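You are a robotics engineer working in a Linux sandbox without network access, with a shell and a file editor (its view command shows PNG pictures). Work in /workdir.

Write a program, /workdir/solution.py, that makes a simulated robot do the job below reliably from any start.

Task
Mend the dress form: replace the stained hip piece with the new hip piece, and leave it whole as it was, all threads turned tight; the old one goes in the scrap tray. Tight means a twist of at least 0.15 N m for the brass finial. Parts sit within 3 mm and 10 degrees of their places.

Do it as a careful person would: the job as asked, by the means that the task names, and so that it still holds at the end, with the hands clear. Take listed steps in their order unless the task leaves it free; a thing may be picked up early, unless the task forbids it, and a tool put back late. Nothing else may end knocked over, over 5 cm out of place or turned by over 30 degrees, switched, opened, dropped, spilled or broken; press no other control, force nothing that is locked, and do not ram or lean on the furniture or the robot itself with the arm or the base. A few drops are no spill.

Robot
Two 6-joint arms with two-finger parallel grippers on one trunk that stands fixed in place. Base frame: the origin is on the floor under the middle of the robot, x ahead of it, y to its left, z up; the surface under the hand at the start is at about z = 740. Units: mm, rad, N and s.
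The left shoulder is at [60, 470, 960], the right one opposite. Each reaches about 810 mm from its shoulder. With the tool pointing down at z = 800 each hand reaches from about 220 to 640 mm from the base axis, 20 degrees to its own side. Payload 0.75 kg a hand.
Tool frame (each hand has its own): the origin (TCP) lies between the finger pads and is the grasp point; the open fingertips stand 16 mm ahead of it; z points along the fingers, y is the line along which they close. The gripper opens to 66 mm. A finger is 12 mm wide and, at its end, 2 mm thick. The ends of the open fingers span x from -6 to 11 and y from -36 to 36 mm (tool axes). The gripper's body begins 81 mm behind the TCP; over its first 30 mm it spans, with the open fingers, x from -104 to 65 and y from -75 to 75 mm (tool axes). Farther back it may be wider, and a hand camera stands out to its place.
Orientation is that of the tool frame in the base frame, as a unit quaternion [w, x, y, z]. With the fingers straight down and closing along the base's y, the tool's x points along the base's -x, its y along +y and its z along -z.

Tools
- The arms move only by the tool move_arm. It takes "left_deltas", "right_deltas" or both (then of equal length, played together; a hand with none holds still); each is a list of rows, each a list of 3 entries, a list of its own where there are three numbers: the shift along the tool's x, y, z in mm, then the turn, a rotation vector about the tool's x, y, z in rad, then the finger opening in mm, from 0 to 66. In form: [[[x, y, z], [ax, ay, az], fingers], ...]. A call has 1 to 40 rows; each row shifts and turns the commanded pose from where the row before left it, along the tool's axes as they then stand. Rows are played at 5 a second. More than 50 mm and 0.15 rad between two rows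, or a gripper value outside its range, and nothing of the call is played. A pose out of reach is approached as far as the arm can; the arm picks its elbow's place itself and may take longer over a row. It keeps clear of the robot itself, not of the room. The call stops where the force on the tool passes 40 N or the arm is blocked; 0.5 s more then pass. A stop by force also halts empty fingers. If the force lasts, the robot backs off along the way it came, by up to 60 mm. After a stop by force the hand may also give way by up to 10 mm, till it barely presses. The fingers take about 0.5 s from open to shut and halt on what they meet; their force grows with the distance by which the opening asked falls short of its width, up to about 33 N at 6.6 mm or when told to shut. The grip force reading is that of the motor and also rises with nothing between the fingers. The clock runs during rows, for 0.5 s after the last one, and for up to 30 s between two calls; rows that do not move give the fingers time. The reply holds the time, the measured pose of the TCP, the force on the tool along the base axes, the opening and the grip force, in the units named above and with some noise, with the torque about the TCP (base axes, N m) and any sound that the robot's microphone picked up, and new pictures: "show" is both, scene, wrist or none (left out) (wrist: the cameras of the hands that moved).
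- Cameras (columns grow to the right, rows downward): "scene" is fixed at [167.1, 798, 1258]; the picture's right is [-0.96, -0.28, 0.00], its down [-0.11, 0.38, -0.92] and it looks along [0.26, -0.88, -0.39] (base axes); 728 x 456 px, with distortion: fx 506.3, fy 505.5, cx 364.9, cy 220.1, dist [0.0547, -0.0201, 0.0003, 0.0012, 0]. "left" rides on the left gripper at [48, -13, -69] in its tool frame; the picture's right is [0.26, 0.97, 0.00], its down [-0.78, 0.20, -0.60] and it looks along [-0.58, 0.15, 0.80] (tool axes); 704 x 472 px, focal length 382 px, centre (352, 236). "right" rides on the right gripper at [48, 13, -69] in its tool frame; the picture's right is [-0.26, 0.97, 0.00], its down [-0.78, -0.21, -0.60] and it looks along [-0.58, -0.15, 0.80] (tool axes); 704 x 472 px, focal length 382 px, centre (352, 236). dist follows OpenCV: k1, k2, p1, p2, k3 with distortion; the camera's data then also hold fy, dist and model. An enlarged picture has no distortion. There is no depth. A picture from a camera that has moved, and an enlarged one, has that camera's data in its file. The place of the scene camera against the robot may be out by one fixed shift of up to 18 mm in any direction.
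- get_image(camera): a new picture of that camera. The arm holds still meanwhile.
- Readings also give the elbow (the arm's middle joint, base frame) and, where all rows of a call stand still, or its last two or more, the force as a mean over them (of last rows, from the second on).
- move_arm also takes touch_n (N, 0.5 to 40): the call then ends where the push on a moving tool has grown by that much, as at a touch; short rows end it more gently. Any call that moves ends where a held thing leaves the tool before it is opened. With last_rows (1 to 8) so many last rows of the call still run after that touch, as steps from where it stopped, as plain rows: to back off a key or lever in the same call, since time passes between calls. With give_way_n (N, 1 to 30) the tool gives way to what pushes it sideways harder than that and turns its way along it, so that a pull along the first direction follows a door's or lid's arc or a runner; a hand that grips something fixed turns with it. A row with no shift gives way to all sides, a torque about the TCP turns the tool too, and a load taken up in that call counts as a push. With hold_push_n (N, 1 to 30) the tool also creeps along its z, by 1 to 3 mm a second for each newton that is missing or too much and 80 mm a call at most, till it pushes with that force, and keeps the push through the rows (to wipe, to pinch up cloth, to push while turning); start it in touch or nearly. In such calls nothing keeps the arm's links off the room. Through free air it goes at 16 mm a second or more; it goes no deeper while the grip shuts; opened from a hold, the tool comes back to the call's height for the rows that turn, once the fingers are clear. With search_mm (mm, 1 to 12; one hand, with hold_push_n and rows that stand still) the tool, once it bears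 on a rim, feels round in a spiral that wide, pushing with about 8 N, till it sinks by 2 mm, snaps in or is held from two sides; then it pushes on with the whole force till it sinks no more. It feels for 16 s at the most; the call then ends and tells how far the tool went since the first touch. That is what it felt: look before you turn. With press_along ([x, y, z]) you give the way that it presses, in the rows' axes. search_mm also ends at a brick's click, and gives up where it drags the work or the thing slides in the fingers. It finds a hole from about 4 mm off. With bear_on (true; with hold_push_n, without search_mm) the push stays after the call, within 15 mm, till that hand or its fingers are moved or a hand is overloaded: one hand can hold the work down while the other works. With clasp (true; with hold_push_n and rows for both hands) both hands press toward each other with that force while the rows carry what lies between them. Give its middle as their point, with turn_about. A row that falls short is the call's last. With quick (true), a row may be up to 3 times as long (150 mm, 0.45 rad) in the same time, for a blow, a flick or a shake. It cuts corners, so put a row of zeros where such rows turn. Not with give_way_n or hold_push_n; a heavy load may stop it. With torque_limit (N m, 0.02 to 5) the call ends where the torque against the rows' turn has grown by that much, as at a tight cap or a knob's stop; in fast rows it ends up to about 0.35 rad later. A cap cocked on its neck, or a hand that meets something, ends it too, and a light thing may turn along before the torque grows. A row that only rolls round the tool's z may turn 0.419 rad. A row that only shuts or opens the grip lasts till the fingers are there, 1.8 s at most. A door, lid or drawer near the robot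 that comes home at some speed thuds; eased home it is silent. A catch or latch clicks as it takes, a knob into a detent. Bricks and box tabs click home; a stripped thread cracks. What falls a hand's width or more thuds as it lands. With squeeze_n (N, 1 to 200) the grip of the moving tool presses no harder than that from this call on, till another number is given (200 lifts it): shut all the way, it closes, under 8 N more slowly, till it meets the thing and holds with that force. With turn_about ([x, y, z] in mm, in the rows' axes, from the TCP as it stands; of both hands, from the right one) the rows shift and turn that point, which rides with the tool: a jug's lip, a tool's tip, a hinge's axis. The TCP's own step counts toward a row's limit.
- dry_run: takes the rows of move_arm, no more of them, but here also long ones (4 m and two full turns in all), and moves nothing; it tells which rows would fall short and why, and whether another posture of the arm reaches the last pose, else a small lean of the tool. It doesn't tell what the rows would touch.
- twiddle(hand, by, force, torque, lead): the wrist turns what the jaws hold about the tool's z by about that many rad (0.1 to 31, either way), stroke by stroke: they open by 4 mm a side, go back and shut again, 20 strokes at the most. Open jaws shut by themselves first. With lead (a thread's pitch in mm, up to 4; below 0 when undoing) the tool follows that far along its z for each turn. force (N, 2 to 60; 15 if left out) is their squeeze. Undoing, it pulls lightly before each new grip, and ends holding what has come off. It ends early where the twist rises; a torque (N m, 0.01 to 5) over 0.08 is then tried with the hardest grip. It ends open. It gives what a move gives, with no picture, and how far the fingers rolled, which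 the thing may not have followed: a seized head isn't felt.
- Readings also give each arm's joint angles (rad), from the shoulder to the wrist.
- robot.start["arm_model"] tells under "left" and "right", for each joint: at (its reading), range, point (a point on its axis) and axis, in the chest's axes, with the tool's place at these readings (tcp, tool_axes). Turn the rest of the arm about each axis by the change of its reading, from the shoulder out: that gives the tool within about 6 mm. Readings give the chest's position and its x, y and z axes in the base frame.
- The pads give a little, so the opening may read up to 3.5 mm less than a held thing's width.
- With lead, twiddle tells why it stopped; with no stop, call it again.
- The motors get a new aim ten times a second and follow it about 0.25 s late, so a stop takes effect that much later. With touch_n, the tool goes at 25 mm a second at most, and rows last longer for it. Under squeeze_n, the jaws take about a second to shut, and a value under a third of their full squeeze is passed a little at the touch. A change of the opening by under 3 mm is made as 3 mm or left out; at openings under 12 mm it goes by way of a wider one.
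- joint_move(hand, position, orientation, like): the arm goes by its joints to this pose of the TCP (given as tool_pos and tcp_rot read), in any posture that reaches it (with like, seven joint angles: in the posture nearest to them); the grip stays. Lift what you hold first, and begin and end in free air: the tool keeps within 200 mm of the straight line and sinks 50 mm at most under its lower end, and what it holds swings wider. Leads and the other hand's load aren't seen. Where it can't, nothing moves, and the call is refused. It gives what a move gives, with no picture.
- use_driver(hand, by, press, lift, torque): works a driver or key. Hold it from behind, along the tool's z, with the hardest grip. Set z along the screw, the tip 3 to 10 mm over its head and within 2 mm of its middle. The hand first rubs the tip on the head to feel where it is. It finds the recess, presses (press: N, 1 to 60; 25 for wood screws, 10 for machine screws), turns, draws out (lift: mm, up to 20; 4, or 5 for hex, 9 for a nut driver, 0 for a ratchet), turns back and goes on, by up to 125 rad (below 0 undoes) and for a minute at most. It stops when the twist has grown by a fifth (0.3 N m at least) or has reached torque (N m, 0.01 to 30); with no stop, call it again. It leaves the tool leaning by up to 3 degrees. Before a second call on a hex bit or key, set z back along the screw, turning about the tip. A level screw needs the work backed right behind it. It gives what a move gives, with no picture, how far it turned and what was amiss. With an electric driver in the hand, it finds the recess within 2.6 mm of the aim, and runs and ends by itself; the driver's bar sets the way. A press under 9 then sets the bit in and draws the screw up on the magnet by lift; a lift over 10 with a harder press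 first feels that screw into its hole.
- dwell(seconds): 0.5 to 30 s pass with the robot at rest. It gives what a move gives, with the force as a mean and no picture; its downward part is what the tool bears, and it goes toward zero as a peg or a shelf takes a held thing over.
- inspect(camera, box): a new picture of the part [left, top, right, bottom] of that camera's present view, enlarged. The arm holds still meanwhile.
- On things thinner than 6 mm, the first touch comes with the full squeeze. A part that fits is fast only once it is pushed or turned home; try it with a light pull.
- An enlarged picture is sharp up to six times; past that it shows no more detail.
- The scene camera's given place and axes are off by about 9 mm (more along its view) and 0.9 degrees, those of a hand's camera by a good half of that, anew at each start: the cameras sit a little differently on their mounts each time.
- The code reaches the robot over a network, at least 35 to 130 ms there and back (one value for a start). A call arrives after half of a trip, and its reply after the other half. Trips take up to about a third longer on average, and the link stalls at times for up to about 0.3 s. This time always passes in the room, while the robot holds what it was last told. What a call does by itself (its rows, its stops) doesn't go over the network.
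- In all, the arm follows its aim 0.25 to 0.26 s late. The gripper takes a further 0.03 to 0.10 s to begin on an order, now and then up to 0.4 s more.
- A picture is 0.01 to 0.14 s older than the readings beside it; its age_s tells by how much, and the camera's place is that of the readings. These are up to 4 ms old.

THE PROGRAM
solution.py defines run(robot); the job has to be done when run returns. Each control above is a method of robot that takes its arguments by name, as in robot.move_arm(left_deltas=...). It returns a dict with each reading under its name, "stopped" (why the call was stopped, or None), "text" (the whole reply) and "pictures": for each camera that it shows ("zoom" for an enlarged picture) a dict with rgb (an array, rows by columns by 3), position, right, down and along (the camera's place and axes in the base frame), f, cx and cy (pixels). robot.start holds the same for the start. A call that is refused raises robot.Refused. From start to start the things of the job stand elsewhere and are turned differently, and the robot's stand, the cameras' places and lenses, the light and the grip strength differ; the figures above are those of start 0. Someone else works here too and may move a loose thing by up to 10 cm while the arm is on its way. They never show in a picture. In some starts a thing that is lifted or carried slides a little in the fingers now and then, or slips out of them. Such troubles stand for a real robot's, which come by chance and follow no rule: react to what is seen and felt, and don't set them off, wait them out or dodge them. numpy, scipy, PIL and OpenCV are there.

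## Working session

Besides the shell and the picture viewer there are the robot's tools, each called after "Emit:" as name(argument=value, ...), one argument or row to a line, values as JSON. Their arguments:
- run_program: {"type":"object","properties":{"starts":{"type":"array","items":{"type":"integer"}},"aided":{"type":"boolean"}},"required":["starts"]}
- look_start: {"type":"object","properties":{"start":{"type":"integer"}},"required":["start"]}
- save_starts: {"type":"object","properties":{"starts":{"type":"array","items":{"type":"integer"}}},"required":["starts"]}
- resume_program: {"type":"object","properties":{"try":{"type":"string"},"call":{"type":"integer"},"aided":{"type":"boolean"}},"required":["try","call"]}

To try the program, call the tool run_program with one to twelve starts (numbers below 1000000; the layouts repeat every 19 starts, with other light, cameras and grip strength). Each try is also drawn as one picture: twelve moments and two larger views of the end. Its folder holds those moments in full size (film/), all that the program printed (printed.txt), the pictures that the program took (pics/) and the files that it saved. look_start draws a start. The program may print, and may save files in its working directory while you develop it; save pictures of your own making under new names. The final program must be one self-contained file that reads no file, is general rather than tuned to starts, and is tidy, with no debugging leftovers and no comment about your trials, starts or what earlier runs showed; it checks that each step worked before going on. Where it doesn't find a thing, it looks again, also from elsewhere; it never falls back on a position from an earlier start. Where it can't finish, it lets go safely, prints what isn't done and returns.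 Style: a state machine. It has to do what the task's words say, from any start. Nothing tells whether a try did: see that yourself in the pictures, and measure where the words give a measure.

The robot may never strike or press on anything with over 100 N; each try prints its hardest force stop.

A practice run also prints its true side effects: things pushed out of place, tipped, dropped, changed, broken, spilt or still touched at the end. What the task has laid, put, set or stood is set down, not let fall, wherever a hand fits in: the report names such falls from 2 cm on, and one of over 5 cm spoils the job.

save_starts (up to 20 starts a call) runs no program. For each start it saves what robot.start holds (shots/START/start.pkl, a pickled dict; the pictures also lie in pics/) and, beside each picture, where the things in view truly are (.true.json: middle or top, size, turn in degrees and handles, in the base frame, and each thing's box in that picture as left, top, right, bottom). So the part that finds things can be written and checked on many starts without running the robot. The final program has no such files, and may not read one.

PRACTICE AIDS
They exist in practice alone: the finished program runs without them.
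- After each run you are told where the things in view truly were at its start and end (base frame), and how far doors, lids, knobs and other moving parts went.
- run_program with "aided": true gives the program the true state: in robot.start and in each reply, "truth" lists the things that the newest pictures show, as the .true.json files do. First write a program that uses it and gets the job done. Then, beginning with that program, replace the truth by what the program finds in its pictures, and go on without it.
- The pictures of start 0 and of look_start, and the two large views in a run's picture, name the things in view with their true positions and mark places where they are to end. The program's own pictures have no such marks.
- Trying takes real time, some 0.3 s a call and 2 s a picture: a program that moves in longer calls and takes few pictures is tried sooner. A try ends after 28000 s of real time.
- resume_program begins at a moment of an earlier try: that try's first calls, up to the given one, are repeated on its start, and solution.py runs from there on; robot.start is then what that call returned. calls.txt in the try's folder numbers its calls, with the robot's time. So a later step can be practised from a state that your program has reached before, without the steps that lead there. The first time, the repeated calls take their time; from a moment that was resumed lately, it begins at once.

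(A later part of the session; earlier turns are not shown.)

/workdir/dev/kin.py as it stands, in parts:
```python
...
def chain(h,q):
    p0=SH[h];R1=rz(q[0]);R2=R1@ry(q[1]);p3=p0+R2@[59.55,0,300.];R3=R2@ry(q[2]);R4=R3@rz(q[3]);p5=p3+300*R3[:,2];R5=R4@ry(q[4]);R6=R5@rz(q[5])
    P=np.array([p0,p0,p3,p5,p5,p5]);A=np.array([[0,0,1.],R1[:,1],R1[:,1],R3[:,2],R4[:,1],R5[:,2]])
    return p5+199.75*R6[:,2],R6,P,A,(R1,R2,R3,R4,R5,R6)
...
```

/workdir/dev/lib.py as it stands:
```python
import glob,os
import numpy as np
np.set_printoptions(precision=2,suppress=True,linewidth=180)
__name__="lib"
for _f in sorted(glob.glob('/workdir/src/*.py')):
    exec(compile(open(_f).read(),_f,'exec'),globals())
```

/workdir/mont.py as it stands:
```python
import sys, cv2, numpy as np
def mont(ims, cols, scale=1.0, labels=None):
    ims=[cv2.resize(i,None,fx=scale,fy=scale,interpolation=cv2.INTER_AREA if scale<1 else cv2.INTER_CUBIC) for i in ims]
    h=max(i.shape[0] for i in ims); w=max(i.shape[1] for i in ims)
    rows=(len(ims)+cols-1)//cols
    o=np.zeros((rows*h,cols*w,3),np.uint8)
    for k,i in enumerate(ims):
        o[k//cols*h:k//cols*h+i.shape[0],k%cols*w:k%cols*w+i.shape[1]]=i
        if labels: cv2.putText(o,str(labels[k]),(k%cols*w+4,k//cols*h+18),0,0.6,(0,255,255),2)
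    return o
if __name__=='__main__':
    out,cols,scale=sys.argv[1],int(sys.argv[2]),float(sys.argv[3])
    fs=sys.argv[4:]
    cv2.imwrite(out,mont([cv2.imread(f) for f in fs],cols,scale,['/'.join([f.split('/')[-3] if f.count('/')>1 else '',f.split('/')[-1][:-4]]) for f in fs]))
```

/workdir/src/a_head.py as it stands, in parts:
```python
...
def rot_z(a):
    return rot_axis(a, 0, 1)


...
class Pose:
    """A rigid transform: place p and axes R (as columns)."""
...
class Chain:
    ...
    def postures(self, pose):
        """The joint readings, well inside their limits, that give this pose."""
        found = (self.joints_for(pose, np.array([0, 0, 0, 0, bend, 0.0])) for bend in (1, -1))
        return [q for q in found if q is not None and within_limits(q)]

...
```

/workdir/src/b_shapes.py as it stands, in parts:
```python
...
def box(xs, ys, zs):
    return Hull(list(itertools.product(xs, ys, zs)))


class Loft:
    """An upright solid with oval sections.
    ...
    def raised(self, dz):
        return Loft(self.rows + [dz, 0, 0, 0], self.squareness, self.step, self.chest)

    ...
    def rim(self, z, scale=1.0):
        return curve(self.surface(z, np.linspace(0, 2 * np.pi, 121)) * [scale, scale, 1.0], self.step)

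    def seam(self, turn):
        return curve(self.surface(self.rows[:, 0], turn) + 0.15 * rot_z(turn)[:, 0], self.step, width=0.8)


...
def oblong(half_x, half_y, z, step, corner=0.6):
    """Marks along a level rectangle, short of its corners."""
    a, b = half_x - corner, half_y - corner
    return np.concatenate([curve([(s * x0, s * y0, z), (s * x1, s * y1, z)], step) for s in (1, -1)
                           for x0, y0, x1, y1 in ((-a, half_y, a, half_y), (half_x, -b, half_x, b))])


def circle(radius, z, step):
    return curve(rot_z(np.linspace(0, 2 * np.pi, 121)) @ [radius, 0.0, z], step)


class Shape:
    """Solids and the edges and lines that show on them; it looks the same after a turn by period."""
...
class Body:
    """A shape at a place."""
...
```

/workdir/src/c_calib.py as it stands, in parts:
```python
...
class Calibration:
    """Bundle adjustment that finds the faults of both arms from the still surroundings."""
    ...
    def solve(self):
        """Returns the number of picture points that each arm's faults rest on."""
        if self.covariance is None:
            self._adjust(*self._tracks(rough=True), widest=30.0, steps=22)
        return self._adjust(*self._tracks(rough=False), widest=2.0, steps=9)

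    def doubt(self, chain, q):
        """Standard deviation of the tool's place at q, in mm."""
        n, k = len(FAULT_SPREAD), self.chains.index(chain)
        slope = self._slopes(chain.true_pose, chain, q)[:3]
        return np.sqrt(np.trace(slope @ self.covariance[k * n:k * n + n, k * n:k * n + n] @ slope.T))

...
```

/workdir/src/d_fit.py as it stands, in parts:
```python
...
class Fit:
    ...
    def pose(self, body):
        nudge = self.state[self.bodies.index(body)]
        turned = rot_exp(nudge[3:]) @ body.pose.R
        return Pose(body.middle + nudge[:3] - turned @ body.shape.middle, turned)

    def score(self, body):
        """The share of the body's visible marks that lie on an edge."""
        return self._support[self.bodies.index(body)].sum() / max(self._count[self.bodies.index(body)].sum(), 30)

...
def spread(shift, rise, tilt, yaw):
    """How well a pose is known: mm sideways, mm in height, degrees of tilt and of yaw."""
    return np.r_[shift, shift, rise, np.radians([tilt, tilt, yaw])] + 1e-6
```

Emit:
run_program(
  starts=[0,1,2,3],
  aided=true,
)

```text
start 0: the program ran to its end; ended at 75 s after 18 calls; force stops 0; side effects: none; picture: runs/021_start0/film.png
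truly, at the start (base frame, mm): dress form stand middle [465.0, 86.0, 851.0], turned -110.0 degrees; new hip piece middle [253.0, 279.0, 783.0], turned -70.0 degrees; bust piece middle [463.0, 86.0, 894.0], turned -110.0 degrees; oak neck ring middle [465.0, 86.0, 943.0], turned -110.0 degrees; brass finial middle [465.0, 86.0, 964.0], turned -110.0 degrees; stained hip piece middle [465.0, 86.0, 819.0], turned -110.0 degrees; form scrap top [357.0, -320.0, 744.0], turned -91.0 degrees; spare part board middle [293.0, 277.0, 746.0], turned -68.0 degrees; scrap tray middle [357.0, -320.0, 757.0], turned -91.0 degrees
truly, at the end (base frame, mm): dress form stand middle [465.0, 86.0, 851.0], turned -110.0 degrees; new hip piece middle [253.0, 279.0, 783.0], turned -70.0 degrees; bust piece middle [463.0, 86.0, 894.0], turned -110.0 degrees; oak neck ring middle [465.0, 86.0, 943.0], turned -110.0 degrees; brass finial middle [465.0, 86.0, 964.0], turned -110.0 degrees; stained hip piece middle [465.0, 86.0, 819.0], turned -110.0 degrees; form scrap top [357.0, -320.0, 744.0], turned -91.0 degrees; scrap tray middle [357.0, -320.0, 757.0], turned -91.0 degrees; spare part board middle [293.0, 277.0, 746.0], turned -68.0 degrees
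75.0 [array([1.17, 1.  , 1.11, 0.87, 0.91, 1.46]), array([0.99, 0.98, 1.13, 1.11, 0.83, 0.97])] [2.87 2.42 4.76 3.08 3.54 4.42]

start 1: the program ran to its end; ended at 76 s after 18 calls; force stops 0; side effects: none; picture: runs/021_start1/film.png
truly, at the start (base frame, mm): dress form stand middle [308.0, -106.0, 851.0], turned -68.0 degrees; new hip piece middle [354.0, 313.0, 777.0], turned 20.0 degrees; bust piece middle [306.0, -106.0, 894.0], turned -68.0 degrees; oak neck ring middle [308.0, -106.0, 943.0], turned -69.0 degrees; brass finial middle [308.0, -106.0, 964.0], turned -68.0 degrees; stained hip piece middle [308.0, -106.0, 819.0], turned -68.0 degrees; form scrap top [336.0, -313.0, 744.0], turned -65.0 degrees; scrap tray middle [336.0, -313.0, 757.0], turned -65.0 degrees; spare part board middle [325.0, 213.0, 746.0], turned -89.0 degrees; dress form leaflet middle [660.0, -128.0, 873.0], turned -81.0 degrees
truly, at the end (base frame, mm): dress form stand middle [308.0, -106.0, 851.0], turned -68.0 degrees; new hip piece middle [354.0, 313.0, 777.0], turned 20.0 degrees; bust piece middle [306.0, -106.0, 894.0], turned -68.0 degrees; oak neck ring middle [308.0, -106.0, 943.0], turned -69.0 degrees; brass finial middle [308.0, -106.0, 964.0], turned -68.0 degrees; stained hip piece middle [308.0, -106.0, 819.0], turned -68.0 degrees; form scrap top [336.0, -313.0, 744.0], turned -65.0 degrees; scrap tray middle [336.0, -313.0, 757.0], turned -65.0 degrees
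75.6 [array([1.09, 1.1 , 1.24, 0.84, 1.04, 1.38]), array([0.94, 1.08, 1.3 , 0.89, 0.82, 1.59])] [3.54 2.14 4.87 3.78 2.99 5.39]

start 2: the program ran to its end; ended at 76 s after 18 calls; force stops 0; side effects: none; picture: runs/021_start2/film.png
truly, at the start (base frame, mm): dress form stand middle [367.0, 1.0, 851.0], turned -23.0 degrees; new hip piece middle [450.0, 221.0, 783.0], turned 129.0 degrees; bust piece middle [366.0, -1.0, 894.0], turned -23.0 degrees; oak neck ring middle [367.0, 1.0, 943.0], turned -23.0 degrees; brass finial middle [367.0, 1.0, 964.0], turned -23.0 degrees; stained hip piece middle [367.0, 1.0, 819.0], turned -23.0 degrees; form scrap top [430.0, -207.0, 744.0], turned -90.0 degrees; spare part board middle [395.0, 268.0, 746.0], turned -121.0 degrees; scrap tray middle [430.0, -207.0, 757.0], turned -90.0 degrees
truly, at the end (base frame, mm): dress form stand middle [367.0, 1.0, 851.0], turned -23.0 degrees; new hip piece middle [450.0, 221.0, 783.0], turned 129.0 degrees; bust piece middle [366.0, -1.0, 894.0], turned -23.0 degrees; oak neck ring middle [367.0, 1.0, 943.0], turned -23.0 degrees; brass finial middle [367.0, 1.0, 964.0], turned -23.0 degrees; stained hip piece middle [367.0, 1.0, 819.0], turned -23.0 degrees; form scrap top [430.0, -207.0, 744.0], turned -90.0 degrees; spare part board middle [395.0, 268.0, 746.0], turned -121.0 degrees
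76.0 [array([1.08, 0.98, 0.85, 1.15, 0.53, 0.69]), array([0.99, 1.01, 1.31, 1.03, 1.2 , 1.  ])] [3.84 4.15 5.51 3.31 3.56 4.39]

start 3: the program ran to its end; ended at 75 s after 18 calls; force stops 0; side effects: none; picture: runs/021_start3/film.png
truly, at the start (base frame, mm): dress form stand middle [428.0, -58.0, 851.0], turned -35.0 degrees; new hip piece middle [502.0, 256.0, 783.0], turned -180.0 degrees; bust piece middle [427.0, -59.0, 894.0], turned -35.0 degrees; oak neck ring middle [428.0, -58.0, 943.0], turned -35.0 degrees; brass finial middle [428.0, -58.0, 964.0], turned -35.0 degrees; stained hip piece middle [428.0, -58.0, 819.0], turned -35.0 degrees; form scrap top [393.0, -287.0, 744.0], turned -125.0 degrees; scrap tray middle [393.0, -287.0, 757.0], turned -125.0 degrees; spare part board middle [443.0, 246.0, 746.0], turned -71.0 degrees
truly, at the end (base frame, mm): dress form stand middle [428.0, -58.0, 851.0], turned -35.0 degrees; new hip piece middle [502.0, 256.0, 783.0], turned -180.0 degrees; bust piece middle [427.0, -59.0, 894.0], turned -35.0 degrees; oak neck ring middle [428.0, -58.0, 943.0], turned -35.0 degrees; brass finial middle [428.0, -58.0, 964.0], turned -35.0 degrees; stained hip piece middle [428.0, -58.0, 819.0], turned -35.0 degrees; form scrap top [393.0, -287.0, 744.0], turned -125.0 degrees; scrap tray middle [393.0, -287.0, 757.0], turned -125.0 degrees
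74.9 [array([1.06, 0.76, 0.88, 1.11, 0.82, 1.01]), array([0.97, 0.87, 1.08, 1.19, 1.43, 1.34])] [3.13 2.53 4.64 2.78 3.53 4.1 ]
```

```bash
ls /workdir/runs | tail -5
```

```text
020_start0
021_start0
021_start1
021_start2
021_start3
```

Emit:
run_program(
  starts=[4,5,6,7,8,9,10,11,12,13,14,15],
  aided=true,
)

```text
start 4: the program ran to its end; ended at 75 s after 18 calls; force stops 0; side effects: none; picture: runs/022_start4/film.png
truly, at the start (base frame, mm): dress form stand middle [379.0, 38.0, 851.0], turned -90.0 degrees; new hip piece middle [372.0, 314.0, 783.0], turned -94.0 degrees; bust piece middle [377.0, 38.0, 894.0], turned -90.0 degrees; oak neck ring middle [379.0, 38.0, 943.0], turned -90.0 degrees; brass finial middle [379.0, 38.0, 964.0], turned -90.0 degrees; stained hip piece middle [379.0, 38.0, 819.0], turned -90.0 degrees; form scrap top [418.0, -364.0, 744.0], turned -109.0 degrees; spare part board middle [392.0, 321.0, 746.0], turned -97.0 degrees
truly, at the end (base frame, mm): dress form stand middle [379.0, 38.0, 851.0], turned -90.0 degrees; new hip piece middle [372.0, 314.0, 783.0], turned -94.0 degrees; bust piece middle [377.0, 38.0, 894.0], turned -90.0 degrees; oak neck ring middle [379.0, 38.0, 943.0], turned -90.0 degrees; brass finial middle [379.0, 38.0, 964.0], turned -90.0 degrees; stained hip piece middle [379.0, 38.0, 819.0], turned -90.0 degrees; form scrap top [418.0, -364.0, 744.0], turned -109.0 degrees; scrap tray middle [418.0, -364.0, 757.0], turned -109.0 degrees; spare part board middle [392.0, 321.0, 746.0], turned -97.0 degrees
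75.0 [array([0.96, 0.99, 1.17, 1.29, 1.23, 1.69]), array([1.23, 0.97, 1.02, 1.22, 0.89, 1.35])] [3.59 1.9  4.04 3.99 3.07 5.29]

start 5: the program ran to its end; ended at 75 s after 18 calls; force stops 0; side effects: none; picture: runs/022_start5/film.png
truly, at the start (base frame, mm): dress form stand middle [395.0, 8.0, 851.0], turned -141.0 degrees; new hip piece middle [337.0, 273.0, 777.0], turned -130.0 degrees; bust piece middle [394.0, 10.0, 894.0], turned -141.0 degrees; oak neck ring middle [395.0, 8.0, 943.0], turned -141.0 degrees; brass finial middle [395.0, 8.0, 964.0], turned -141.0 degrees; stained hip piece middle [395.0, 8.0, 819.0], turned -141.0 degrees; form scrap top [406.0, -232.0, 744.0], turned -89.0 degrees; spare part board middle [354.0, 376.0, 746.0], turned -97.0 degrees; scrap tray middle [406.0, -232.0, 757.0], turned -89.0 degrees
truly, at the end (base frame, mm): dress form stand middle [395.0, 8.0, 851.0], turned -141.0 degrees; new hip piece middle [337.0, 273.0, 777.0], turned -130.0 degrees; bust piece middle [394.0, 10.0, 894.0], turned -141.0 degrees; oak neck ring middle [395.0, 8.0, 943.0], turned -141.0 degrees; brass finial middle [395.0, 8.0, 964.0], turned -141.0 degrees; stained hip piece middle [395.0, 8.0, 819.0], turned -141.0 degrees; form scrap top [406.0, -232.0, 744.0], turned -89.0 degrees; spare part board middle [354.0, 376.0, 746.0], turned -97.0 degrees
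74.9 [array([1.11, 0.88, 0.93, 1.22, 0.65, 0.97]), array([0.88, 1.21, 1.23, 1.12, 1.31, 1.5 ])] [3.17 4.25 8.79 3.33 4.83 4.8 ]

start 6: the program ran to its end; ended at 76 s after 18 calls; force stops 0; side effects: none; picture: runs/022_start6/film.png
truly, at the start (base frame, mm): dress form stand middle [292.0, 72.0, 851.0], turned -96.0 degrees; new hip piece middle [350.0, 273.0, 783.0], turned 51.0 degrees; bust piece middle [290.0, 72.0, 894.0], turned -96.0 degrees; oak neck ring middle [292.0, 72.0, 943.0], turned -96.0 degrees; brass finial middle [292.0, 72.0, 964.0], turned -96.0 degrees; stained hip piece middle [292.0, 72.0, 819.0], turned -96.0 degrees; form scrap top [414.0, -304.0, 744.0], turned -52.0 degrees; spare part board middle [384.0, 303.0, 746.0], turned -85.0 degrees
truly, at the end (base frame, mm): dress form stand middle [292.0, 72.0, 851.0], turned -96.0 degrees; new hip piece middle [350.0, 273.0, 783.0], turned 51.0 degrees; bust piece middle [290.0, 72.0, 894.0], turned -96.0 degrees; oak neck ring middle [292.0, 72.0, 943.0], turned -96.0 degrees; brass finial middle [292.0, 72.0, 964.0], turned -96.0 degrees; stained hip piece middle [292.0, 72.0, 819.0], turned -96.0 degrees; form scrap top [414.0, -304.0, 744.0], turned -52.0 degrees; spare part board middle [384.0, 303.0, 746.0], turned -85.0 degrees; scrap tray middle [414.0, -304.0, 757.0], turned -52.0 degrees
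75.9 [array([0.99, 1.21, 1.32, 0.94, 0.96, 1.4 ]), array([1.03, 1.06, 1.06, 1.11, 1.02, 1.11])] [3.99 3.94 5.88 3.42 2.48 4.49]

start 7: the program ran to its end; ended at 75 s after 18 calls; force stops 0; side effects: none; picture: runs/022_start7/film.png
truly, at the start (base frame, mm): dress form stand middle [406.0, -79.0, 851.0], turned -112.0 degrees; new hip piece middle [370.0, 302.0, 776.0], turned 155.0 degrees; bust piece middle [404.0, -79.0, 894.0], turned -112.0 degrees; oak neck ring middle [406.0, -79.0, 943.0], turned -112.0 degrees; brass finial middle [406.0, -79.0, 964.0], turned -112.0 degrees; stained hip piece middle [406.0, -79.0, 819.0], turned -112.0 degrees; form scrap top [372.0, -385.0, 744.0], turned -70.0 degrees; spare part board middle [333.0, 205.0, 746.0], turned -107.0 degrees; scrap tray middle [372.0, -385.0, 757.0], turned -70.0 degrees
truly, at the end (base frame, mm): dress form stand middle [406.0, -79.0, 851.0], turned -112.0 degrees; new hip piece middle [370.0, 302.0, 776.0], turned 155.0 degrees; bust piece middle [404.0, -79.0, 894.0], turned -112.0 degrees; oak neck ring middle [406.0, -79.0, 943.0], turned -112.0 degrees; brass finial middle [406.0, -79.0, 964.0], turned -112.0 degrees; stained hip piece middle [406.0, -79.0, 819.0], turned -112.0 degrees; form scrap top [372.0, -385.0, 744.0], turned -70.0 degrees; scrap tray middle [372.0, -385.0, 757.0], turned -70.0 degrees
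75.1 [array([0.88, 1.08, 1.52, 0.88, 1.31, 1.35]), array([0.9 , 0.95, 0.95, 1.34, 0.79, 1.14])] [2.81 3.71 5.04 3.58 2.48 4.13]

start 8: the program ran to its end; ended at 77 s after 18 calls; force stops 0; side effects: none; picture: runs/022_start8/film.png
truly, at the start (base frame, mm): dress form stand middle [477.0, 82.0, 851.0], turned -91.0 degrees; new hip piece middle [505.0, 249.0, 783.0], turned 137.0 degrees; bust piece middle [475.0, 82.0, 894.0], turned -91.0 degrees; oak neck ring middle [477.0, 82.0, 943.0], turned -91.0 degrees; brass finial middle [477.0, 82.0, 964.0], turned -91.0 degrees; stained hip piece middle [477.0, 82.0, 819.0], turned -91.0 degrees; form scrap top [411.0, -316.0, 744.0], turned -65.0 degrees
truly, at the end (base frame, mm): dress form stand middle [477.0, 82.0, 851.0], turned -91.0 degrees; new hip piece middle [505.0, 249.0, 783.0], turned 137.0 degrees; bust piece middle [475.0, 82.0, 894.0], turned -91.0 degrees; oak neck ring middle [477.0, 82.0, 943.0], turned -91.0 degrees; brass finial middle [477.0, 82.0, 964.0], turned -91.0 degrees; stained hip piece middle [477.0, 82.0, 819.0], turned -91.0 degrees; form scrap top [411.0, -316.0, 744.0], turned -65.0 degrees; scrap tray middle [411.0, -316.0, 757.0], turned -65.0 degrees; spare part board middle [448.0, 311.0, 746.0], turned -94.0 degrees
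76.8 [array([0.8 , 0.94, 1.2 , 0.81, 1.18, 1.  ]), array([0.99, 1.06, 1.19, 1.07, 1.13, 1.19])] [4.66 2.21 3.5  3.41 3.71 3.97]

start 9: the program ran to its end; ended at 77 s after 18 calls; force stops 0; side effects: none; picture: runs/022_start9/film.png
truly, at the start (base frame, mm): dress form stand middle [467.0, 98.0, 851.0], turned -46.0 degrees; new hip piece middle [408.0, 313.0, 780.0], turned 47.0 degrees; bust piece middle [465.0, 96.0, 894.0], turned -46.0 degrees; oak neck ring middle [467.0, 98.0, 943.0], turned -46.0 degrees; brass finial middle [467.0, 98.0, 964.0], turned -46.0 degrees; stained hip piece middle [467.0, 98.0, 819.0], turned -46.0 degrees; form scrap top [372.0, -131.0, 744.0], turned -100.0 degrees; scrap tray middle [372.0, -131.0, 757.0], turned -100.0 degrees; spare part board middle [339.0, 386.0, 746.0], turned -77.0 degrees
truly, at the end (base frame, mm): dress form stand middle [467.0, 98.0, 851.0], turned -46.0 degrees; new hip piece middle [408.0, 313.0, 780.0], turned 47.0 degrees; bust piece middle [465.0, 96.0, 894.0], turned -46.0 degrees; oak neck ring middle [467.0, 98.0, 943.0], turned -46.0 degrees; brass finial middle [467.0, 98.0, 964.0], turned -46.0 degrees; stained hip piece middle [467.0, 98.0, 819.0], turned -46.0 degrees; form scrap top [372.0, -131.0, 744.0], turned -100.0 degrees; spare part board middle [339.0, 386.0, 746.0], turned -77.0 degrees
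76.9 [array([0.85, 1.13, 1.33, 1.01, 1.34, 1.02]), array([0.94, 1.04, 1.23, 1.19, 1.06, 1.5 ])] [4.13 3.91 6.14 3.59 4.63 4.54]

start 10: the program ran to its end; ended at 77 s after 18 calls; force stops 0; side effects: none; picture: runs/022_start10/film.png
truly, at the start (base frame, mm): dress form stand middle [475.0, 115.0, 851.0], turned -72.0 degrees; new hip piece middle [388.0, 283.0, 783.0], turned 11.0 degrees; bust piece middle [473.0, 115.0, 894.0], turned -72.0 degrees; oak neck ring middle [475.0, 115.0, 943.0], turned -72.0 degrees; brass finial middle [475.0, 115.0, 964.0], turned -72.0 degrees; stained hip piece middle [475.0, 115.0, 819.0], turned -72.0 degrees; form scrap top [414.0, -263.0, 744.0], turned -64.0 degrees; spare part board middle [447.0, 321.0, 746.0], turned -104.0 degrees; scrap tray middle [414.0, -263.0, 757.0], turned -64.0 degrees
truly, at the end (base frame, mm): dress form stand middle [475.0, 115.0, 851.0], turned -72.0 degrees; new hip piece middle [388.0, 283.0, 783.0], turned 11.0 degrees; bust piece middle [473.0, 115.0, 894.0], turned -72.0 degrees; oak neck ring middle [475.0, 115.0, 943.0], turned -72.0 degrees; brass finial middle [475.0, 115.0, 964.0], turned -72.0 degrees; stained hip piece middle [475.0, 115.0, 819.0], turned -72.0 degrees; form scrap top [414.0, -263.0, 744.0], turned -64.0 degrees; spare part board middle [447.0, 321.0, 746.0], turned -104.0 degrees; scrap tray middle [414.0, -263.0, 757.0], turned -64.0 degrees
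77.0 [array([0.92, 1.18, 1.5 , 1.08, 1.21, 1.48]), array([0.96, 1.15, 1.53, 1.01, 1.08, 1.4 ])] [2.36 2.68 4.7  3.32 2.36 4.19]

start 11: the program ran to its end; ended at 76 s after 18 calls; force stops 0; side effects: none; picture: runs/022_start11/film.png
truly, at the start (base frame, mm): dress form stand middle [398.0, 25.0, 851.0], turned -131.0 degrees; new hip piece middle [469.0, 287.0, 778.0], turned 22.0 degrees; bust piece middle [397.0, 26.0, 894.0], turned -131.0 degrees; brass finial middle [398.0, 25.0, 964.0], turned -131.0 degrees; stained hip piece middle [398.0, 25.0, 819.0], turned -131.0 degrees; form scrap top [444.0, -201.0, 744.0], turned -64.0 degrees; scrap tray middle [444.0, -201.0, 757.0], turned -64.0 degrees; spare part board middle [411.0, 393.0, 746.0], turned -107.0 degrees
truly, at the end (base frame, mm): dress form stand middle [398.0, 25.0, 851.0], turned -131.0 degrees; new hip piece middle [469.0, 287.0, 778.0], turned 22.0 degrees; bust piece middle [397.0, 26.0, 894.0], turned -131.0 degrees; oak neck ring middle [398.0, 25.0, 943.0], turned -131.0 degrees; brass finial middle [398.0, 25.0, 964.0], turned -131.0 degrees; stained hip piece middle [398.0, 25.0, 819.0], turned -131.0 degrees; form scrap top [444.0, -201.0, 744.0], turned -64.0 degrees; spare part board middle [411.0, 393.0, 746.0], turned -107.0 degrees
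76.0 [array([0.96, 0.92, 1.17, 0.96, 1.1 , 1.16]), array([0.88, 1.09, 1.64, 0.7 , 1.16, 1.45])] [3.31 3.83 7.07 3.17 4.03 6.18]

start 12: the program ran to its end; ended at 75 s after 18 calls; force stops 0; side effects: none; picture: runs/022_start12/film.png
truly, at the start (base frame, mm): dress form stand middle [294.0, 181.0, 851.0], turned -86.0 degrees; new hip piece middle [355.0, 376.0, 783.0], turned 111.0 degrees; bust piece middle [292.0, 181.0, 894.0], turned -86.0 degrees; oak neck ring middle [294.0, 181.0, 943.0], turned -86.0 degrees; brass finial middle [294.0, 181.0, 964.0], turned -86.0 degrees; stained hip piece middle [294.0, 181.0, 819.0], turned -86.0 degrees; form scrap top [310.0, -179.0, 744.0], turned -127.0 degrees; spare part board middle [373.0, 439.0, 746.0], turned -108.0 degrees
truly, at the end (base frame, mm): dress form stand middle [294.0, 181.0, 851.0], turned -86.0 degrees; new hip piece middle [355.0, 376.0, 783.0], turned 111.0 degrees; bust piece middle [292.0, 181.0, 894.0], turned -86.0 degrees; oak neck ring middle [294.0, 181.0, 943.0], turned -86.0 degrees; brass finial middle [294.0, 181.0, 964.0], turned -86.0 degrees; stained hip piece middle [294.0, 181.0, 819.0], turned -86.0 degrees; form scrap top [310.0, -179.0, 744.0], turned -127.0 degrees; spare part board middle [373.0, 439.0, 746.0], turned -108.0 degrees
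75.2 [array([1.04, 1.3 , 1.37, 0.83, 1.03, 1.2 ]), array([1.08, 1.02, 0.85, 1.14, 0.86, 1.24])] [2.77 4.36 7.19 2.6  5.47 3.54]

start 13: the program ran to its end; ended at 75 s after 18 calls; force stops 0; side effects: none; picture: runs/022_start13/film.png
truly, at the start (base frame, mm): dress form stand middle [304.0, 55.0, 851.0], turned -41.0 degrees; new hip piece middle [320.0, 382.0, 777.0], turned -164.0 degrees; bust piece middle [302.0, 53.0, 894.0], turned -41.0 degrees; oak neck ring middle [304.0, 55.0, 943.0], turned -41.0 degrees; brass finial middle [304.0, 55.0, 964.0], turned -41.0 degrees; stained hip piece middle [304.0, 55.0, 819.0], turned -41.0 degrees; form scrap top [394.0, -291.0, 744.0], turned -91.0 degrees; spare part board middle [313.0, 278.0, 746.0], turned -110.0 degrees; scrap tray middle [394.0, -291.0, 757.0], turned -91.0 degrees
truly, at the end (base frame, mm): dress form stand middle [304.0, 55.0, 851.0], turned -41.0 degrees; new hip piece middle [320.0, 382.0, 777.0], turned -164.0 degrees; bust piece middle [302.0, 53.0, 894.0], turned -41.0 degrees; oak neck ring middle [304.0, 55.0, 943.0], turned -41.0 degrees; brass finial middle [304.0, 55.0, 964.0], turned -41.0 degrees; stained hip piece middle [304.0, 55.0, 819.0], turned -41.0 degrees; form scrap top [394.0, -291.0, 744.0], turned -91.0 degrees; spare part board middle [313.0, 278.0, 746.0], turned -110.0 degrees; scrap tray middle [394.0, -291.0, 757.0], turned -91.0 degrees
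75.2 [array([0.9 , 0.88, 1.06, 1.01, 1.03, 1.41]), array([0.95, 0.98, 0.99, 1.  , 0.9 , 1.44])] [4.73 3.81 4.37 3.05 3.15 4.95]

start 14: the program ran to its end; ended at 76 s after 18 calls; force stops 0; side effects: none; picture: runs/022_start14/film.png
truly, at the start (base frame, mm): dress form stand middle [479.0, 67.0, 851.0], turned -112.0 degrees; new hip piece middle [349.0, 294.0, 781.0], turned 16.0 degrees; bust piece middle [477.0, 68.0, 894.0], turned -112.0 degrees; oak neck ring middle [479.0, 67.0, 943.0], turned -112.0 degrees; brass finial middle [479.0, 67.0, 964.0], turned -112.0 degrees; stained hip piece middle [479.0, 67.0, 819.0], turned -112.0 degrees; form scrap top [341.0, -214.0, 744.0], turned -82.0 degrees; scrap tray middle [341.0, -214.0, 757.0], turned -82.0 degrees; spare part board middle [426.0, 337.0, 746.0], turned -71.0 degrees
truly, at the end (base frame, mm): dress form stand middle [479.0, 67.0, 851.0], turned -112.0 degrees; new hip piece middle [349.0, 294.0, 781.0], turned 16.0 degrees; bust piece middle [477.0, 68.0, 894.0], turned -112.0 degrees; oak neck ring middle [479.0, 67.0, 943.0], turned -112.0 degrees; brass finial middle [479.0, 67.0, 964.0], turned -112.0 degrees; stained hip piece middle [479.0, 67.0, 819.0], turned -112.0 degrees; form scrap top [341.0, -214.0, 744.0], turned -82.0 degrees; spare part board middle [426.0, 337.0, 746.0], turned -71.0 degrees
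75.9 [array([1.13, 1.07, 1.3 , 1.25, 1.15, 1.3 ]), array([0.92, 1.07, 1.43, 1.33, 1.1 , 1.56])] [4.45 3.15 5.81 3.43 3.7  4.77]

start 15: the program ran to its end; ended at 74 s after 18 calls; force stops 0; side effects: none; picture: runs/022_start15/film.png
truly, at the start (base frame, mm): dress form stand middle [482.0, 145.0, 851.0], turned -81.0 degrees; new hip piece middle [418.0, 456.0, 781.0], turned -70.0 degrees; bust piece middle [480.0, 144.0, 894.0], turned -81.0 degrees; oak neck ring middle [482.0, 145.0, 943.0], turned -81.0 degrees; brass finial middle [482.0, 145.0, 964.0], turned -81.0 degrees; stained hip piece middle [482.0, 145.0, 819.0], turned -81.0 degrees; form scrap top [438.0, -192.0, 744.0], turned -71.0 degrees; spare part board middle [471.0, 388.0, 746.0], turned -63.0 degrees
truly, at the end (base frame, mm): dress form stand middle [482.0, 145.0, 851.0], turned -81.0 degrees; new hip piece middle [418.0, 456.0, 781.0], turned -70.0 degrees; bust piece middle [480.0, 144.0, 894.0], turned -81.0 degrees; oak neck ring middle [482.0, 145.0, 943.0], turned -81.0 degrees; brass finial middle [482.0, 145.0, 964.0], turned -81.0 degrees; stained hip piece middle [482.0, 145.0, 819.0], turned -81.0 degrees; form scrap top [438.0, -192.0, 744.0], turned -71.0 degrees; spare part board middle [471.0, 388.0, 746.0], turned -63.0 degrees
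74.0 [array([0.87, 1.08, 1.29, 1.11, 1.07, 1.4 ]), array([0.96, 1.09, 1.23, 0.95, 0.99, 1.33])] [2.01 3.11 6.56 2.42 3.23 3.3 ]
```

Emit:
run_program(
  starts=[16,17,18],
  aided=true,
)

```text
start 16: the program ran to its end; ended at 75 s after 18 calls; force stops 0; side effects: none; picture: runs/023_start16/film.png
truly, at the start (base frame, mm): dress form stand middle [502.0, 101.0, 851.0], turned -124.0 degrees; new hip piece middle [429.0, 426.0, 777.0], turned -5.0 degrees; bust piece middle [501.0, 103.0, 894.0], turned -124.0 degrees; oak neck ring middle [502.0, 101.0, 943.0], turned -124.0 degrees; brass finial middle [502.0, 101.0, 964.0], turned -124.0 degrees; stained hip piece middle [502.0, 101.0, 819.0], turned -124.0 degrees; form scrap top [396.0, -251.0, 744.0], turned -52.0 degrees; scrap tray middle [396.0, -251.0, 757.0], turned -52.0 degrees; spare part board middle [447.0, 329.0, 746.0], turned -91.0 degrees
truly, at the end (base frame, mm): dress form stand middle [502.0, 101.0, 851.0], turned -124.0 degrees; new hip piece middle [429.0, 426.0, 777.0], turned -5.0 degrees; bust piece middle [501.0, 103.0, 894.0], turned -124.0 degrees; oak neck ring middle [502.0, 101.0, 943.0], turned -124.0 degrees; brass finial middle [502.0, 101.0, 964.0], turned -124.0 degrees; stained hip piece middle [502.0, 101.0, 819.0], turned -124.0 degrees; form scrap top [396.0, -251.0, 744.0], turned -52.0 degrees; spare part board middle [447.0, 329.0, 746.0], turned -91.0 degrees; scrap tray middle [396.0, -251.0, 757.0], turned -52.0 degrees
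74.8 [array([0.92, 0.95, 1.1 , 1.23, 1.25, 1.17]), array([0.84, 1.08, 1.18, 0.83, 1.13, 1.38])] [2.27 3.54 2.97 3.71 3.38 4.59]

start 17: the program ran to its end; ended at 77 s after 18 calls; force stops 0; side effects: none; picture: runs/023_start17/film.png
truly, at the start (base frame, mm): dress form stand middle [453.0, -52.0, 851.0], turned -98.0 degrees; new hip piece middle [513.0, 203.0, 783.0], turned -14.0 degrees; bust piece middle [451.0, -52.0, 894.0], turned -98.0 degrees; oak neck ring middle [453.0, -52.0, 943.0], turned -98.0 degrees; brass finial middle [453.0, -52.0, 964.0], turned -98.0 degrees; stained hip piece middle [453.0, -52.0, 819.0], turned -98.0 degrees; form scrap top [398.0, -360.0, 744.0], turned -76.0 degrees; scrap tray middle [398.0, -360.0, 757.0], turned -76.0 degrees; spare part board middle [467.0, 247.0, 746.0], turned -88.0 degrees
truly, at the end (base frame, mm): dress form stand middle [453.0, -52.0, 851.0], turned -98.0 degrees; new hip piece middle [513.0, 203.0, 783.0], turned -14.0 degrees; bust piece middle [451.0, -52.0, 894.0], turned -98.0 degrees; oak neck ring middle [453.0, -52.0, 943.0], turned -98.0 degrees; brass finial middle [453.0, -52.0, 964.0], turned -98.0 degrees; stained hip piece middle [453.0, -52.0, 819.0], turned -98.0 degrees; form scrap top [398.0, -360.0, 744.0], turned -76.0 degrees; scrap tray middle [398.0, -360.0, 757.0], turned -76.0 degrees
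76.9 [array([1.05, 0.9 , 1.32, 0.86, 1.  , 1.38]), array([0.98, 1.02, 1.2 , 1.19, 1.09, 1.25])] [3.35 3.38 4.75 2.74 3.83 4.95]

start 18: the program ran to its end; ended at 76 s after 18 calls; force stops 0; side effects: none; picture: runs/023_start18/film.png
truly, at the start (base frame, mm): dress form stand middle [500.0, -94.0, 851.0], turned -49.0 degrees; new hip piece middle [503.0, 287.0, 778.0], turned 31.0 degrees; bust piece middle [498.0, -95.0, 894.0], turned -49.0 degrees; oak neck ring middle [500.0, -94.0, 943.0], turned -49.0 degrees; brass finial middle [500.0, -94.0, 964.0], turned -49.0 degrees; stained hip piece middle [500.0, -94.0, 819.0], turned -49.0 degrees; form scrap top [358.0, -342.0, 744.0], turned -92.0 degrees; scrap tray middle [358.0, -342.0, 757.0], turned -92.0 degrees; spare part board middle [428.0, 217.0, 746.0], turned -117.0 degrees
truly, at the end (base frame, mm): dress form stand middle [500.0, -94.0, 851.0], turned -49.0 degrees; new hip piece middle [503.0, 287.0, 778.0], turned 31.0 degrees; bust piece middle [498.0, -95.0, 894.0], turned -49.0 degrees; oak neck ring middle [500.0, -94.0, 943.0], turned -49.0 degrees; brass finial middle [500.0, -94.0, 964.0], turned -49.0 degrees; stained hip piece middle [500.0, -94.0, 819.0], turned -49.0 degrees; form scrap top [358.0, -342.0, 744.0], turned -92.0 degrees; scrap tray middle [358.0, -342.0, 757.0], turned -92.0 degrees
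75.6 [array([1.14, 1.03, 1.15, 1.16, 1.11, 1.19]), array([0.88, 0.97, 1.37, 0.94, 1.03, 1.4 ])] [2.05 2.57 4.27 3.63 2.95 3.39]
```

```bash
cd /workdir; cat >> src/b_shapes.py <<'E'


# ------------------------------------------------------------ the things

SLOT, SLOT_MOUTH = (6.4, 3.4), (8.4, 5.4)
POST_TOP, STUD_TOP = 206.5, 221.0


def seams(loft):
    return [loft.seam(turn) for turn in (0, 1.02, np.pi - 1.02, np.pi, np.pi + 1.02, -1.02)]


def hip_shape():
    body = Loft([(0, 40.1, 27.5), (6, 40.6, 28.05), (12, 40.9, 28.3), (20, 40.2, 28.0), (30, 38.3, 26.65),
                 (40, 34.45, 24.1), (50, 31.0, 21.9), (62, 27.5, 20.0)], 2.26, 3.0)
    return Shape([body], [body.rim(0), body.rim(62), *seams(body), oblong(*SLOT, 62, 1.5),
                          oblong(*SLOT_MOUTH, 0, 2.5)], np.pi)


def bust_shape():
    body = Loft([(0, 28.0, 20.6), (10, 29.6, 20.4, 0.45), (20, 31.6, 21.0, 2.3), (28, 33.4, 21.5, 6.6),
                 (35, 35.0, 21.7, 9.8), (42, 35.95, 21.6, 8.9), (52, 37.5, 20.7, 4.7), (62.3, 40.6, 18.2, 0.9),
                 (66.9, 39.8, 16.9), (70.4, 36.6, 15.7), (76.4, 24.35, 13.9), (81, 16.55, 13.0), (84.9, 13.8, 12.8),
                 (88, 13.2, 13.0)], 2.2, 3.0, (13.6, 12.1))
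    belt = Loft([(0.57, 28.2, 20.5), (5.0, 29.0, 21.0)], 2.2, 3.0)
    return Shape([body, belt], [belt.rim(0.57), belt.rim(5.0), body.rim(88), *seams(body), oblong(*SLOT, 88, 1.5),
                                oblong(*SLOT_MOUTH, 0, 2.5)])


def ring_shape():
    body = Loft([(0, 14.4), (1.25, 15.45), (8.2, 15.35), (10, 14.1)], step=1.6)
    return Shape([body], [body.rim(0), body.rim(10), circle(7.45, 0, 1.3), circle(7.45, 10, 1.3)], 0.0)


def finial_shape():
    body = Loft([(0, 11.05), (1.75, 10.9), (4.7, 6.3), (8, 5.8), (12.3, 12.1), (21.4, 12.3), (25, 11.7),
                 (29.5, 7.5), (32, 1.9)], step=1.3)
    return Shape([body], [*(body.rim(z) for z in (0, 1.75, 4.7, 8)), circle(3.2, 0, 1.3)], 0.0)


def stand_shape():
    base = Loft([(0, 55.6), (14.5, 55.8), (15.3, 54.6), (21.5, 20), (28.3, 6)], step=4.0)
    stem, collar = Loft([(28.3, 5.8), (43.7, 5.8)]), Loft([(43.7, 17.8), (48, 17.8)])
    post = Loft([(48, 5.85, 2.9), (POST_TOP, 5.85, 2.9)], 12, 3.0)
    stud = Loft([(POST_TOP, 2.8), (219.6, 2.8), (STUD_TOP, 2.0)], step=1.0)
    return Shape([base, stem, collar, post, stud], [base.rim(0), base.rim(14.5), collar.rim(43.7), collar.rim(48),
                                                    oblong(5.85, 2.9, POST_TOP, 1.2), stud.rim(STUD_TOP)])


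def tray_shape():
    sides = ((-85, -82), (82, 85))
    walls = [box(s, (-85, 85), (0, 35)) for s in sides] + [box((-85, 85), s, (0, 35)) for s in sides]
    return Shape([box((-85, 85), (-85, 85), (0, 4)), *walls],
                 [oblong(85, 85, 35, 6.0, 14), oblong(82, 82, 35, 6.0, 14), oblong(85, 85, 0, 6.0, 14)], np.pi / 2)


def board_shape():
    return Shape([box((-75, 75), (-80, 80), (0, 12))], [oblong(75, 80, 12, 6.0), oblong(67, 72, 12, 6.0)], np.pi)


@functools.lru_cache(maxsize=None)
def stacked(*layers):
    """One shape made of (shape, height) layers."""
    return Shape([solid.raised(z) for shape, z in layers for solid in shape.solids],
                 [shape.marks + z * np.eye(7)[2] for shape, z in layers])
E
python3 -c "
import pickle;P=pickle.load(open('/workdir/dev/P.pkl','rb'));print({k:P[k] for k in ('bsq','bseam','hseam','hsq','stud','post')})"
cat > dev/t_cal3.py <<'E'
from dv import *
from multiprocessing import Pool
cv2.setNumThreads(1)
def one(s):
    D=pickle.load(open(glob.glob(f'/workdir/runs/02[123]_start{s}/log.pkl')[0],'rb'));V=D['views']
    ch=[V[0].chain,V[1].chain];t=time.time()
    C=Calibration(ch)
    for v in V: C.add(v)
    n=C.solve();t=time.time()-t
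    D['points']=C.points
    pickle.dump(D,open(f'/workdir/dev/cal_{s}.pkl','wb'))
    d=[C.doubt(c,c.postures(Pose([450,60*c.side,970],aim(-45*c.side,70)))[0]) for c in ch]
    T=D['truth'];st=T['dress form stand']
    F=Body('form',stacked((stand_shape(),0),(hip_shape(),48),(bust_shape(),110),(ring_shape(),198),(finial_shape(),208)),Pose(st['centre'][:2]+[740],rot_z(np.radians(st['yaw']))))
    f=Fit({F:spread(4,4,0.5,3)},V,reach=8)
    return f'{s} n{n} pts{len(C.points)} t{t:.0f} doubt{np.round(d,1)} form{F.pose.to(f.pose(F))*[1,1,1,57,57,57]} {f.score(F):.2f} z{np.abs(np.r_[ch[0].faults,ch[1].faults]/np.tile(FAULT_SPREAD,2)).max():.1f}'
E
cat > dev/r.py <<'E'
import sys,os
os.environ['OMP_NUM_THREADS']=os.environ['OPENBLAS_NUM_THREADS']='1'
sys.path.insert(0,'/workdir/dev')
import importlib
from multiprocessing import Pool
m=importlib.import_module(sys.argv[1])
import lib; sys.modules['lib']=lib
S=[int(a) for a in sys.argv[2:]] or range(19)
def f(s):
    try: return m.one(s)
    except Exception:
        import traceback; return f'{s} '+traceback.format_exc()[-700:]
if __name__=='__main__':
    with Pool(2) as p:
        for r in p.imap(f,S): print(r,flush=True)
E
sed -i 's/^if __name__.*//' dev/t_cal3.py; time python3 dev/r.py t_cal3
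```

```text
{'bsq': [np.float64(2.2698270320651157)], 'bseam': [np.float64(1.0215310168473162)], 'hseam': [np.float64(1.0217470485227407)], 'hsq': [np.float64(2.2579635201045987)], 'stud': [np.float64(2.6019626306902968), np.float64(219.56385973796313), np.float64(1.971771707380707)], 'post': [np.float64(5.842611266132119), np.float64(2.9061829993405057), np.float64(206.49516168354708)]}
0 n[1212, 703] pts217 t3 doubt[1.9 1.9] form[-1.97 -1.38  1.47 -0.27 -0.2  -0.7 ] 0.57 z1.7
1 n[390, 1324] pts205 t3 doubt[1.9 1.9] form[-0.57 -2.06 -1.08 -0.06  0.07 -0.75] 0.60 z2.2
2 n[1066, 873] pts222 t3 doubt[1.9 1.9] form[ 1.27 -3.07 -0.87  0.11 -0.   -0.31] 0.52 z1.6
3 n[936, 1693] pts335 t3 doubt[1.8 1.8] form[-0.25  4.65 -1.37  0.01 -0.02  0.93] 0.51 z1.9
4 n[709, 1235] pts170 t3 doubt[1.9 1.9] form[ 9.3  -0.79  2.1  -0.23 -0.47 -0.6 ] 0.55 z3.0
5 n[2247, 810] pts393 t3 doubt[1.9 1.9] form[-0.57 -1.58 -0.19  0.04  0.09 -0.53] 0.54 z1.9
6 n[581, 1215] pts170 t3 doubt[1.9 1.9] form[10.92 -0.1   1.02  0.05 -0.26  0.72] 0.51 z1.9
7 n[1088, 1263] pts291 t3 doubt[1.9 1.9] form[ 2.06 -2.77  0.82 -0.05 -0.4   0.1 ] 0.52 z1.3
8 n[859, 714] pts195 t3 doubt[1.9 1.9] form[ 2.83 -4.63  3.63 -0.03 -0.45 -0.67] 0.54 z1.8
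9 n[1461, 1162] pts257 t3 doubt[1.9 1.9] form[ 2.08  1.01 -2.18 -0.05  0.02  0.16] 0.52 z1.6
10 n[1230, 802] pts239 t3 doubt[1.9 1.9] form[-5.17  2.52 -1.41 -0.01  0.2   0.56] 0.54 z1.3
11 n[1142, 529] pts177 t2 doubt[1.9 1.9] form[-1.55 -3.68 -1.    0.2   0.09 -0.12] 0.58 z2.5
12 n[1225, 665] pts227 t3 doubt[2.8 2.2] form[-1.07  2.96 -0.53 -0.06 -0.01  0.08] 0.46 z1.3
13 n[1039, 809] pts209 t3 doubt[1.9 1.9] form[ 7.1  -4.2  -0.34 -0.06  0.13  0.1 ] 0.59 z1.8
14 n[708, 859] pts170 t3 doubt[1.9 1.9] form[ 2.98  1.29 -0.27 -0.07 -0.08 -0.08] 0.58 z1.6
15 n[415, 556] pts92 t2 doubt[2.1 2.1] form[-2.79  2.51  1.17 -0.39  0.01  0.67] 0.57 z1.9
16 n[625, 780] pts110 t3 doubt[12.2 10. ] form[-0.21 -3.18 -0.49  0.03 -0.22 -0.22] 0.49 z1.3
17 n[376, 1067] pts159 t3 doubt[2.1 2.1] form[ 7.24 -9.06 -0.98 -0.02 -0.14 -1.38] 0.57 z1.7
18 n[779, 1300] pts253 t3 doubt[1.9 1.9] form[ 4.01  1.28 -0.13 -0.08 -0.18  0.55] 0.53 z1.4
real	0m37.695s
user	1m8.716s
sys	0m2.973s
```

```bash
cd /workdir; sed -i 's/0, 2.5)\])\n//; s/(88, 13.2, 13.0)\], 2.2, 3.0/(88, 13.2, 13.0)], 2.26, 3.0/; s/(5.0, 29.0, 21.0)\], 2.2, 3.0/(5.0, 29.0, 21.0)], 2.26, 3.0/' src/b_shapes.py; cat > dev/t_cal4.py <<'E'
from dv import *
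cv2.setNumThreads(1)
def tb(T):
    def P(n,z=None): t=T[n];return Pose(t['centre'][:2]+[t['foot_top_z'][0]],rot_z(np.radians(t['yaw'])))
    return [Body('form',stacked((stand_shape(),0),(hip_shape(),48),(bust_shape(),110),(ring_shape(),198),(finial_shape(),208)),P('dress form stand')),
      Body('tray',tray_shape(),P('scrap tray')),Body('board',board_shape(),P('spare part board'))]
def one(s):
    D=pickle.load(open(f'/workdir/dev/cal_{s}.pkl','rb'));V=D['views'];B=tb(D['truth']);o=f'{s}'
    s0=pickle.load(open(f'/workdir/shots/{s}/start.pkl','rb'))
    o+=f" chest {s0['chest position']} {s0['chest axes'][0]} sh {V[0].chain.shoulder} {V[1].chain.shoulder} f {V[0].f} {V[1].f} {V[0].centre}"
    for k in (0,1):
        W=[v for v in V if v.chain is V[k].chain]
        f=Fit({b:spread(8,8,0.5,3) for b in B},W,reach=14,view_spread=0.3)
        o+='\n   '+' '.join(f"{b.name}{b.pose.to(f.pose(b))[:3].round(1)} {f.score(b):.2f}" for b in B)+f'\n      {(V[k].chain.faults/FAULT_SPREAD).round(1)}'
    return o
E
python3 dev/r.py t_cal4 0 4 6 13 17
```

```text
0 chest [-0.0, -0.2, 960.2] [1.0, 0.0, 0.0] sh [ 60. 470. 960.] [  60. -470.  960.] f 382.0 382.0 [351.5 235.5]
   form[-2.3 -1.6  2.5] 0.59 tray[-5.6 -2.8  2.8] 0.43 board[-1.4  0.2 -0.6] 0.77
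      [-0.6 -0.1 -0.1  1.6  0.3  0.2 -0.3 -0.7  1.7  0.   0.4  0.1 -0.  -0.1  0.8  0.1  1.7  0.4  0.2]
   form[-1.6 -0.8  1.5] 0.57 tray[-1.9 -0.3  1.7] 0.44 board[-1.3  0.7 -1.7] 0.65
      [ 0.2 -0.1 -0.  -0.4  0.5  1.1 -0.5 -0.2 -0.8  0.2 -0.8  0.3  0.   0.1 -0.8 -1.3 -1.7 -0.4 -0.2]
4 chest [0.1, 0.1, 960.1] [1.0, 0.0, 0.0] sh [ 60. 470. 960.] [  60. -470.  960.] f 382.0 382.0 [351.5 235.5]
   form[ 8.8 -1.4  2.7] 0.61 tray[ 5.5 -7.9  0.6] 0.43 board[11.1 -1.1  0.6] 0.79
      [-0.8 -0.1 -0.3  1.6 -1.2  0.8 -1.1  0.4 -0.1  0.9  0.5  0.2 -0.1  1.2 -0.2 -0.2  2.   0.6 -0.1]
   form[10.3  0.6 -0. ] 0.51 tray[ 4.2 -0.5  1.2] 0.42 board[ 5.3  1.7 -2.2] 0.49
      [-1.3  0.  -0.5  3.   0.6 -0.8  0.1 -0.6  0.4 -1.1  0.3 -0.2  0.1 -1.2  0.2  0.5 -2.  -2.  -0.4]
6 chest [-0.0, 0.0, 959.8] [1.0, 0.0, 0.0] sh [ 60. 470. 960.] [  60. -470.  960.] f 382.0 382.0 [351.5 235.5]
   form[10.8 -0.6  0.6] 0.58 tray[12.3 -1.7 -1.3] 0.51 board[ 9.8  0.1 -0.2] 0.69
      [ 0.7  0.  -0.3 -1.9 -0.8 -1.5  1.4 -0.2 -1.5 -0.4  0.5 -0.4  0.   1.3  0.3 -0.5  0.1 -0.1 -1. ]
   form[11.3  1.  -0.1] 0.43 tray[12.5  2.6 -2.1] 0.39 board[10.6  1.1  0.4] 0.46
      [-0.  -0.1 -0.1  0.4 -1.8  0.3 -0.7 -0.3 -0.2 -0.7  0.7  0.1 -0.  -1.3 -0.3  0.1 -0.1 -0.3 -0.7]
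13 chest [-0.1, -0.0, 960.0] [1.0, 0.0, 0.0] sh [ 60. 470. 960.] [  60. -470.  960.] f 382.0 382.0 [351.5 235.5]
   form[ 7.4 -4.8 -0.7] 0.57 tray[ 2.1 -4.6 -1. ] 0.46 board[10.1 -5.1 -2.7] 0.73
      [ 0.1  0.  -0.  -1.1 -1.8  0.2 -0.2 -0.9 -0.8  0.5 -0.1  0.1  0.   0.  -0.2  0.6  1.4  0.7 -0.8]
   form[ 7.  -4.1  0.2] 0.63 tray[ 2.1 -5.4 -1.4] 0.51 board[ 9.6 -4.8 -0.7] 0.69
      [-0.   0.1  0.1 -0.9 -0.4 -1.4 -0.6  0.6 -0.3  0.2  0.2 -0.4 -0.  -0.   0.2 -0.3 -1.4  0.   0.1]
17 chest [-0.1, -0.1, 960.2] [1.0, 0.0, 0.0] sh [ 60. 470. 960.] [  60. -470.  960.] f 382.0 382.0 [351.5 235.5]
   form[ 6.8 -9.6 -0.1] 0.59 tray[ 0.6 -3.8  1.1] 0.47 board[12.1 -8.7 -1.6] 0.65
      [-0.1  0.2 -0.2 -1.1 -1.7  0.6 -0.5 -0.2 -0.1 -0.7  0.1  0.2 -0.  -0.   0.8 -0.7 -0.9 -0.   0.5]
   form[ 7.5 -8.5 -0.8] 0.55 tray[ 1.7 -6.7  0.8] 0.45 board[ 6.2 -8.  -2.3] 0.42
      [-0.5 -0.1  0.1 -0.2  0.1  0.6 -1.5 -0.   1.   0.2 -0.3  0.1  0.   0.  -0.8 -0.6  0.9 -1.   0.5]
```

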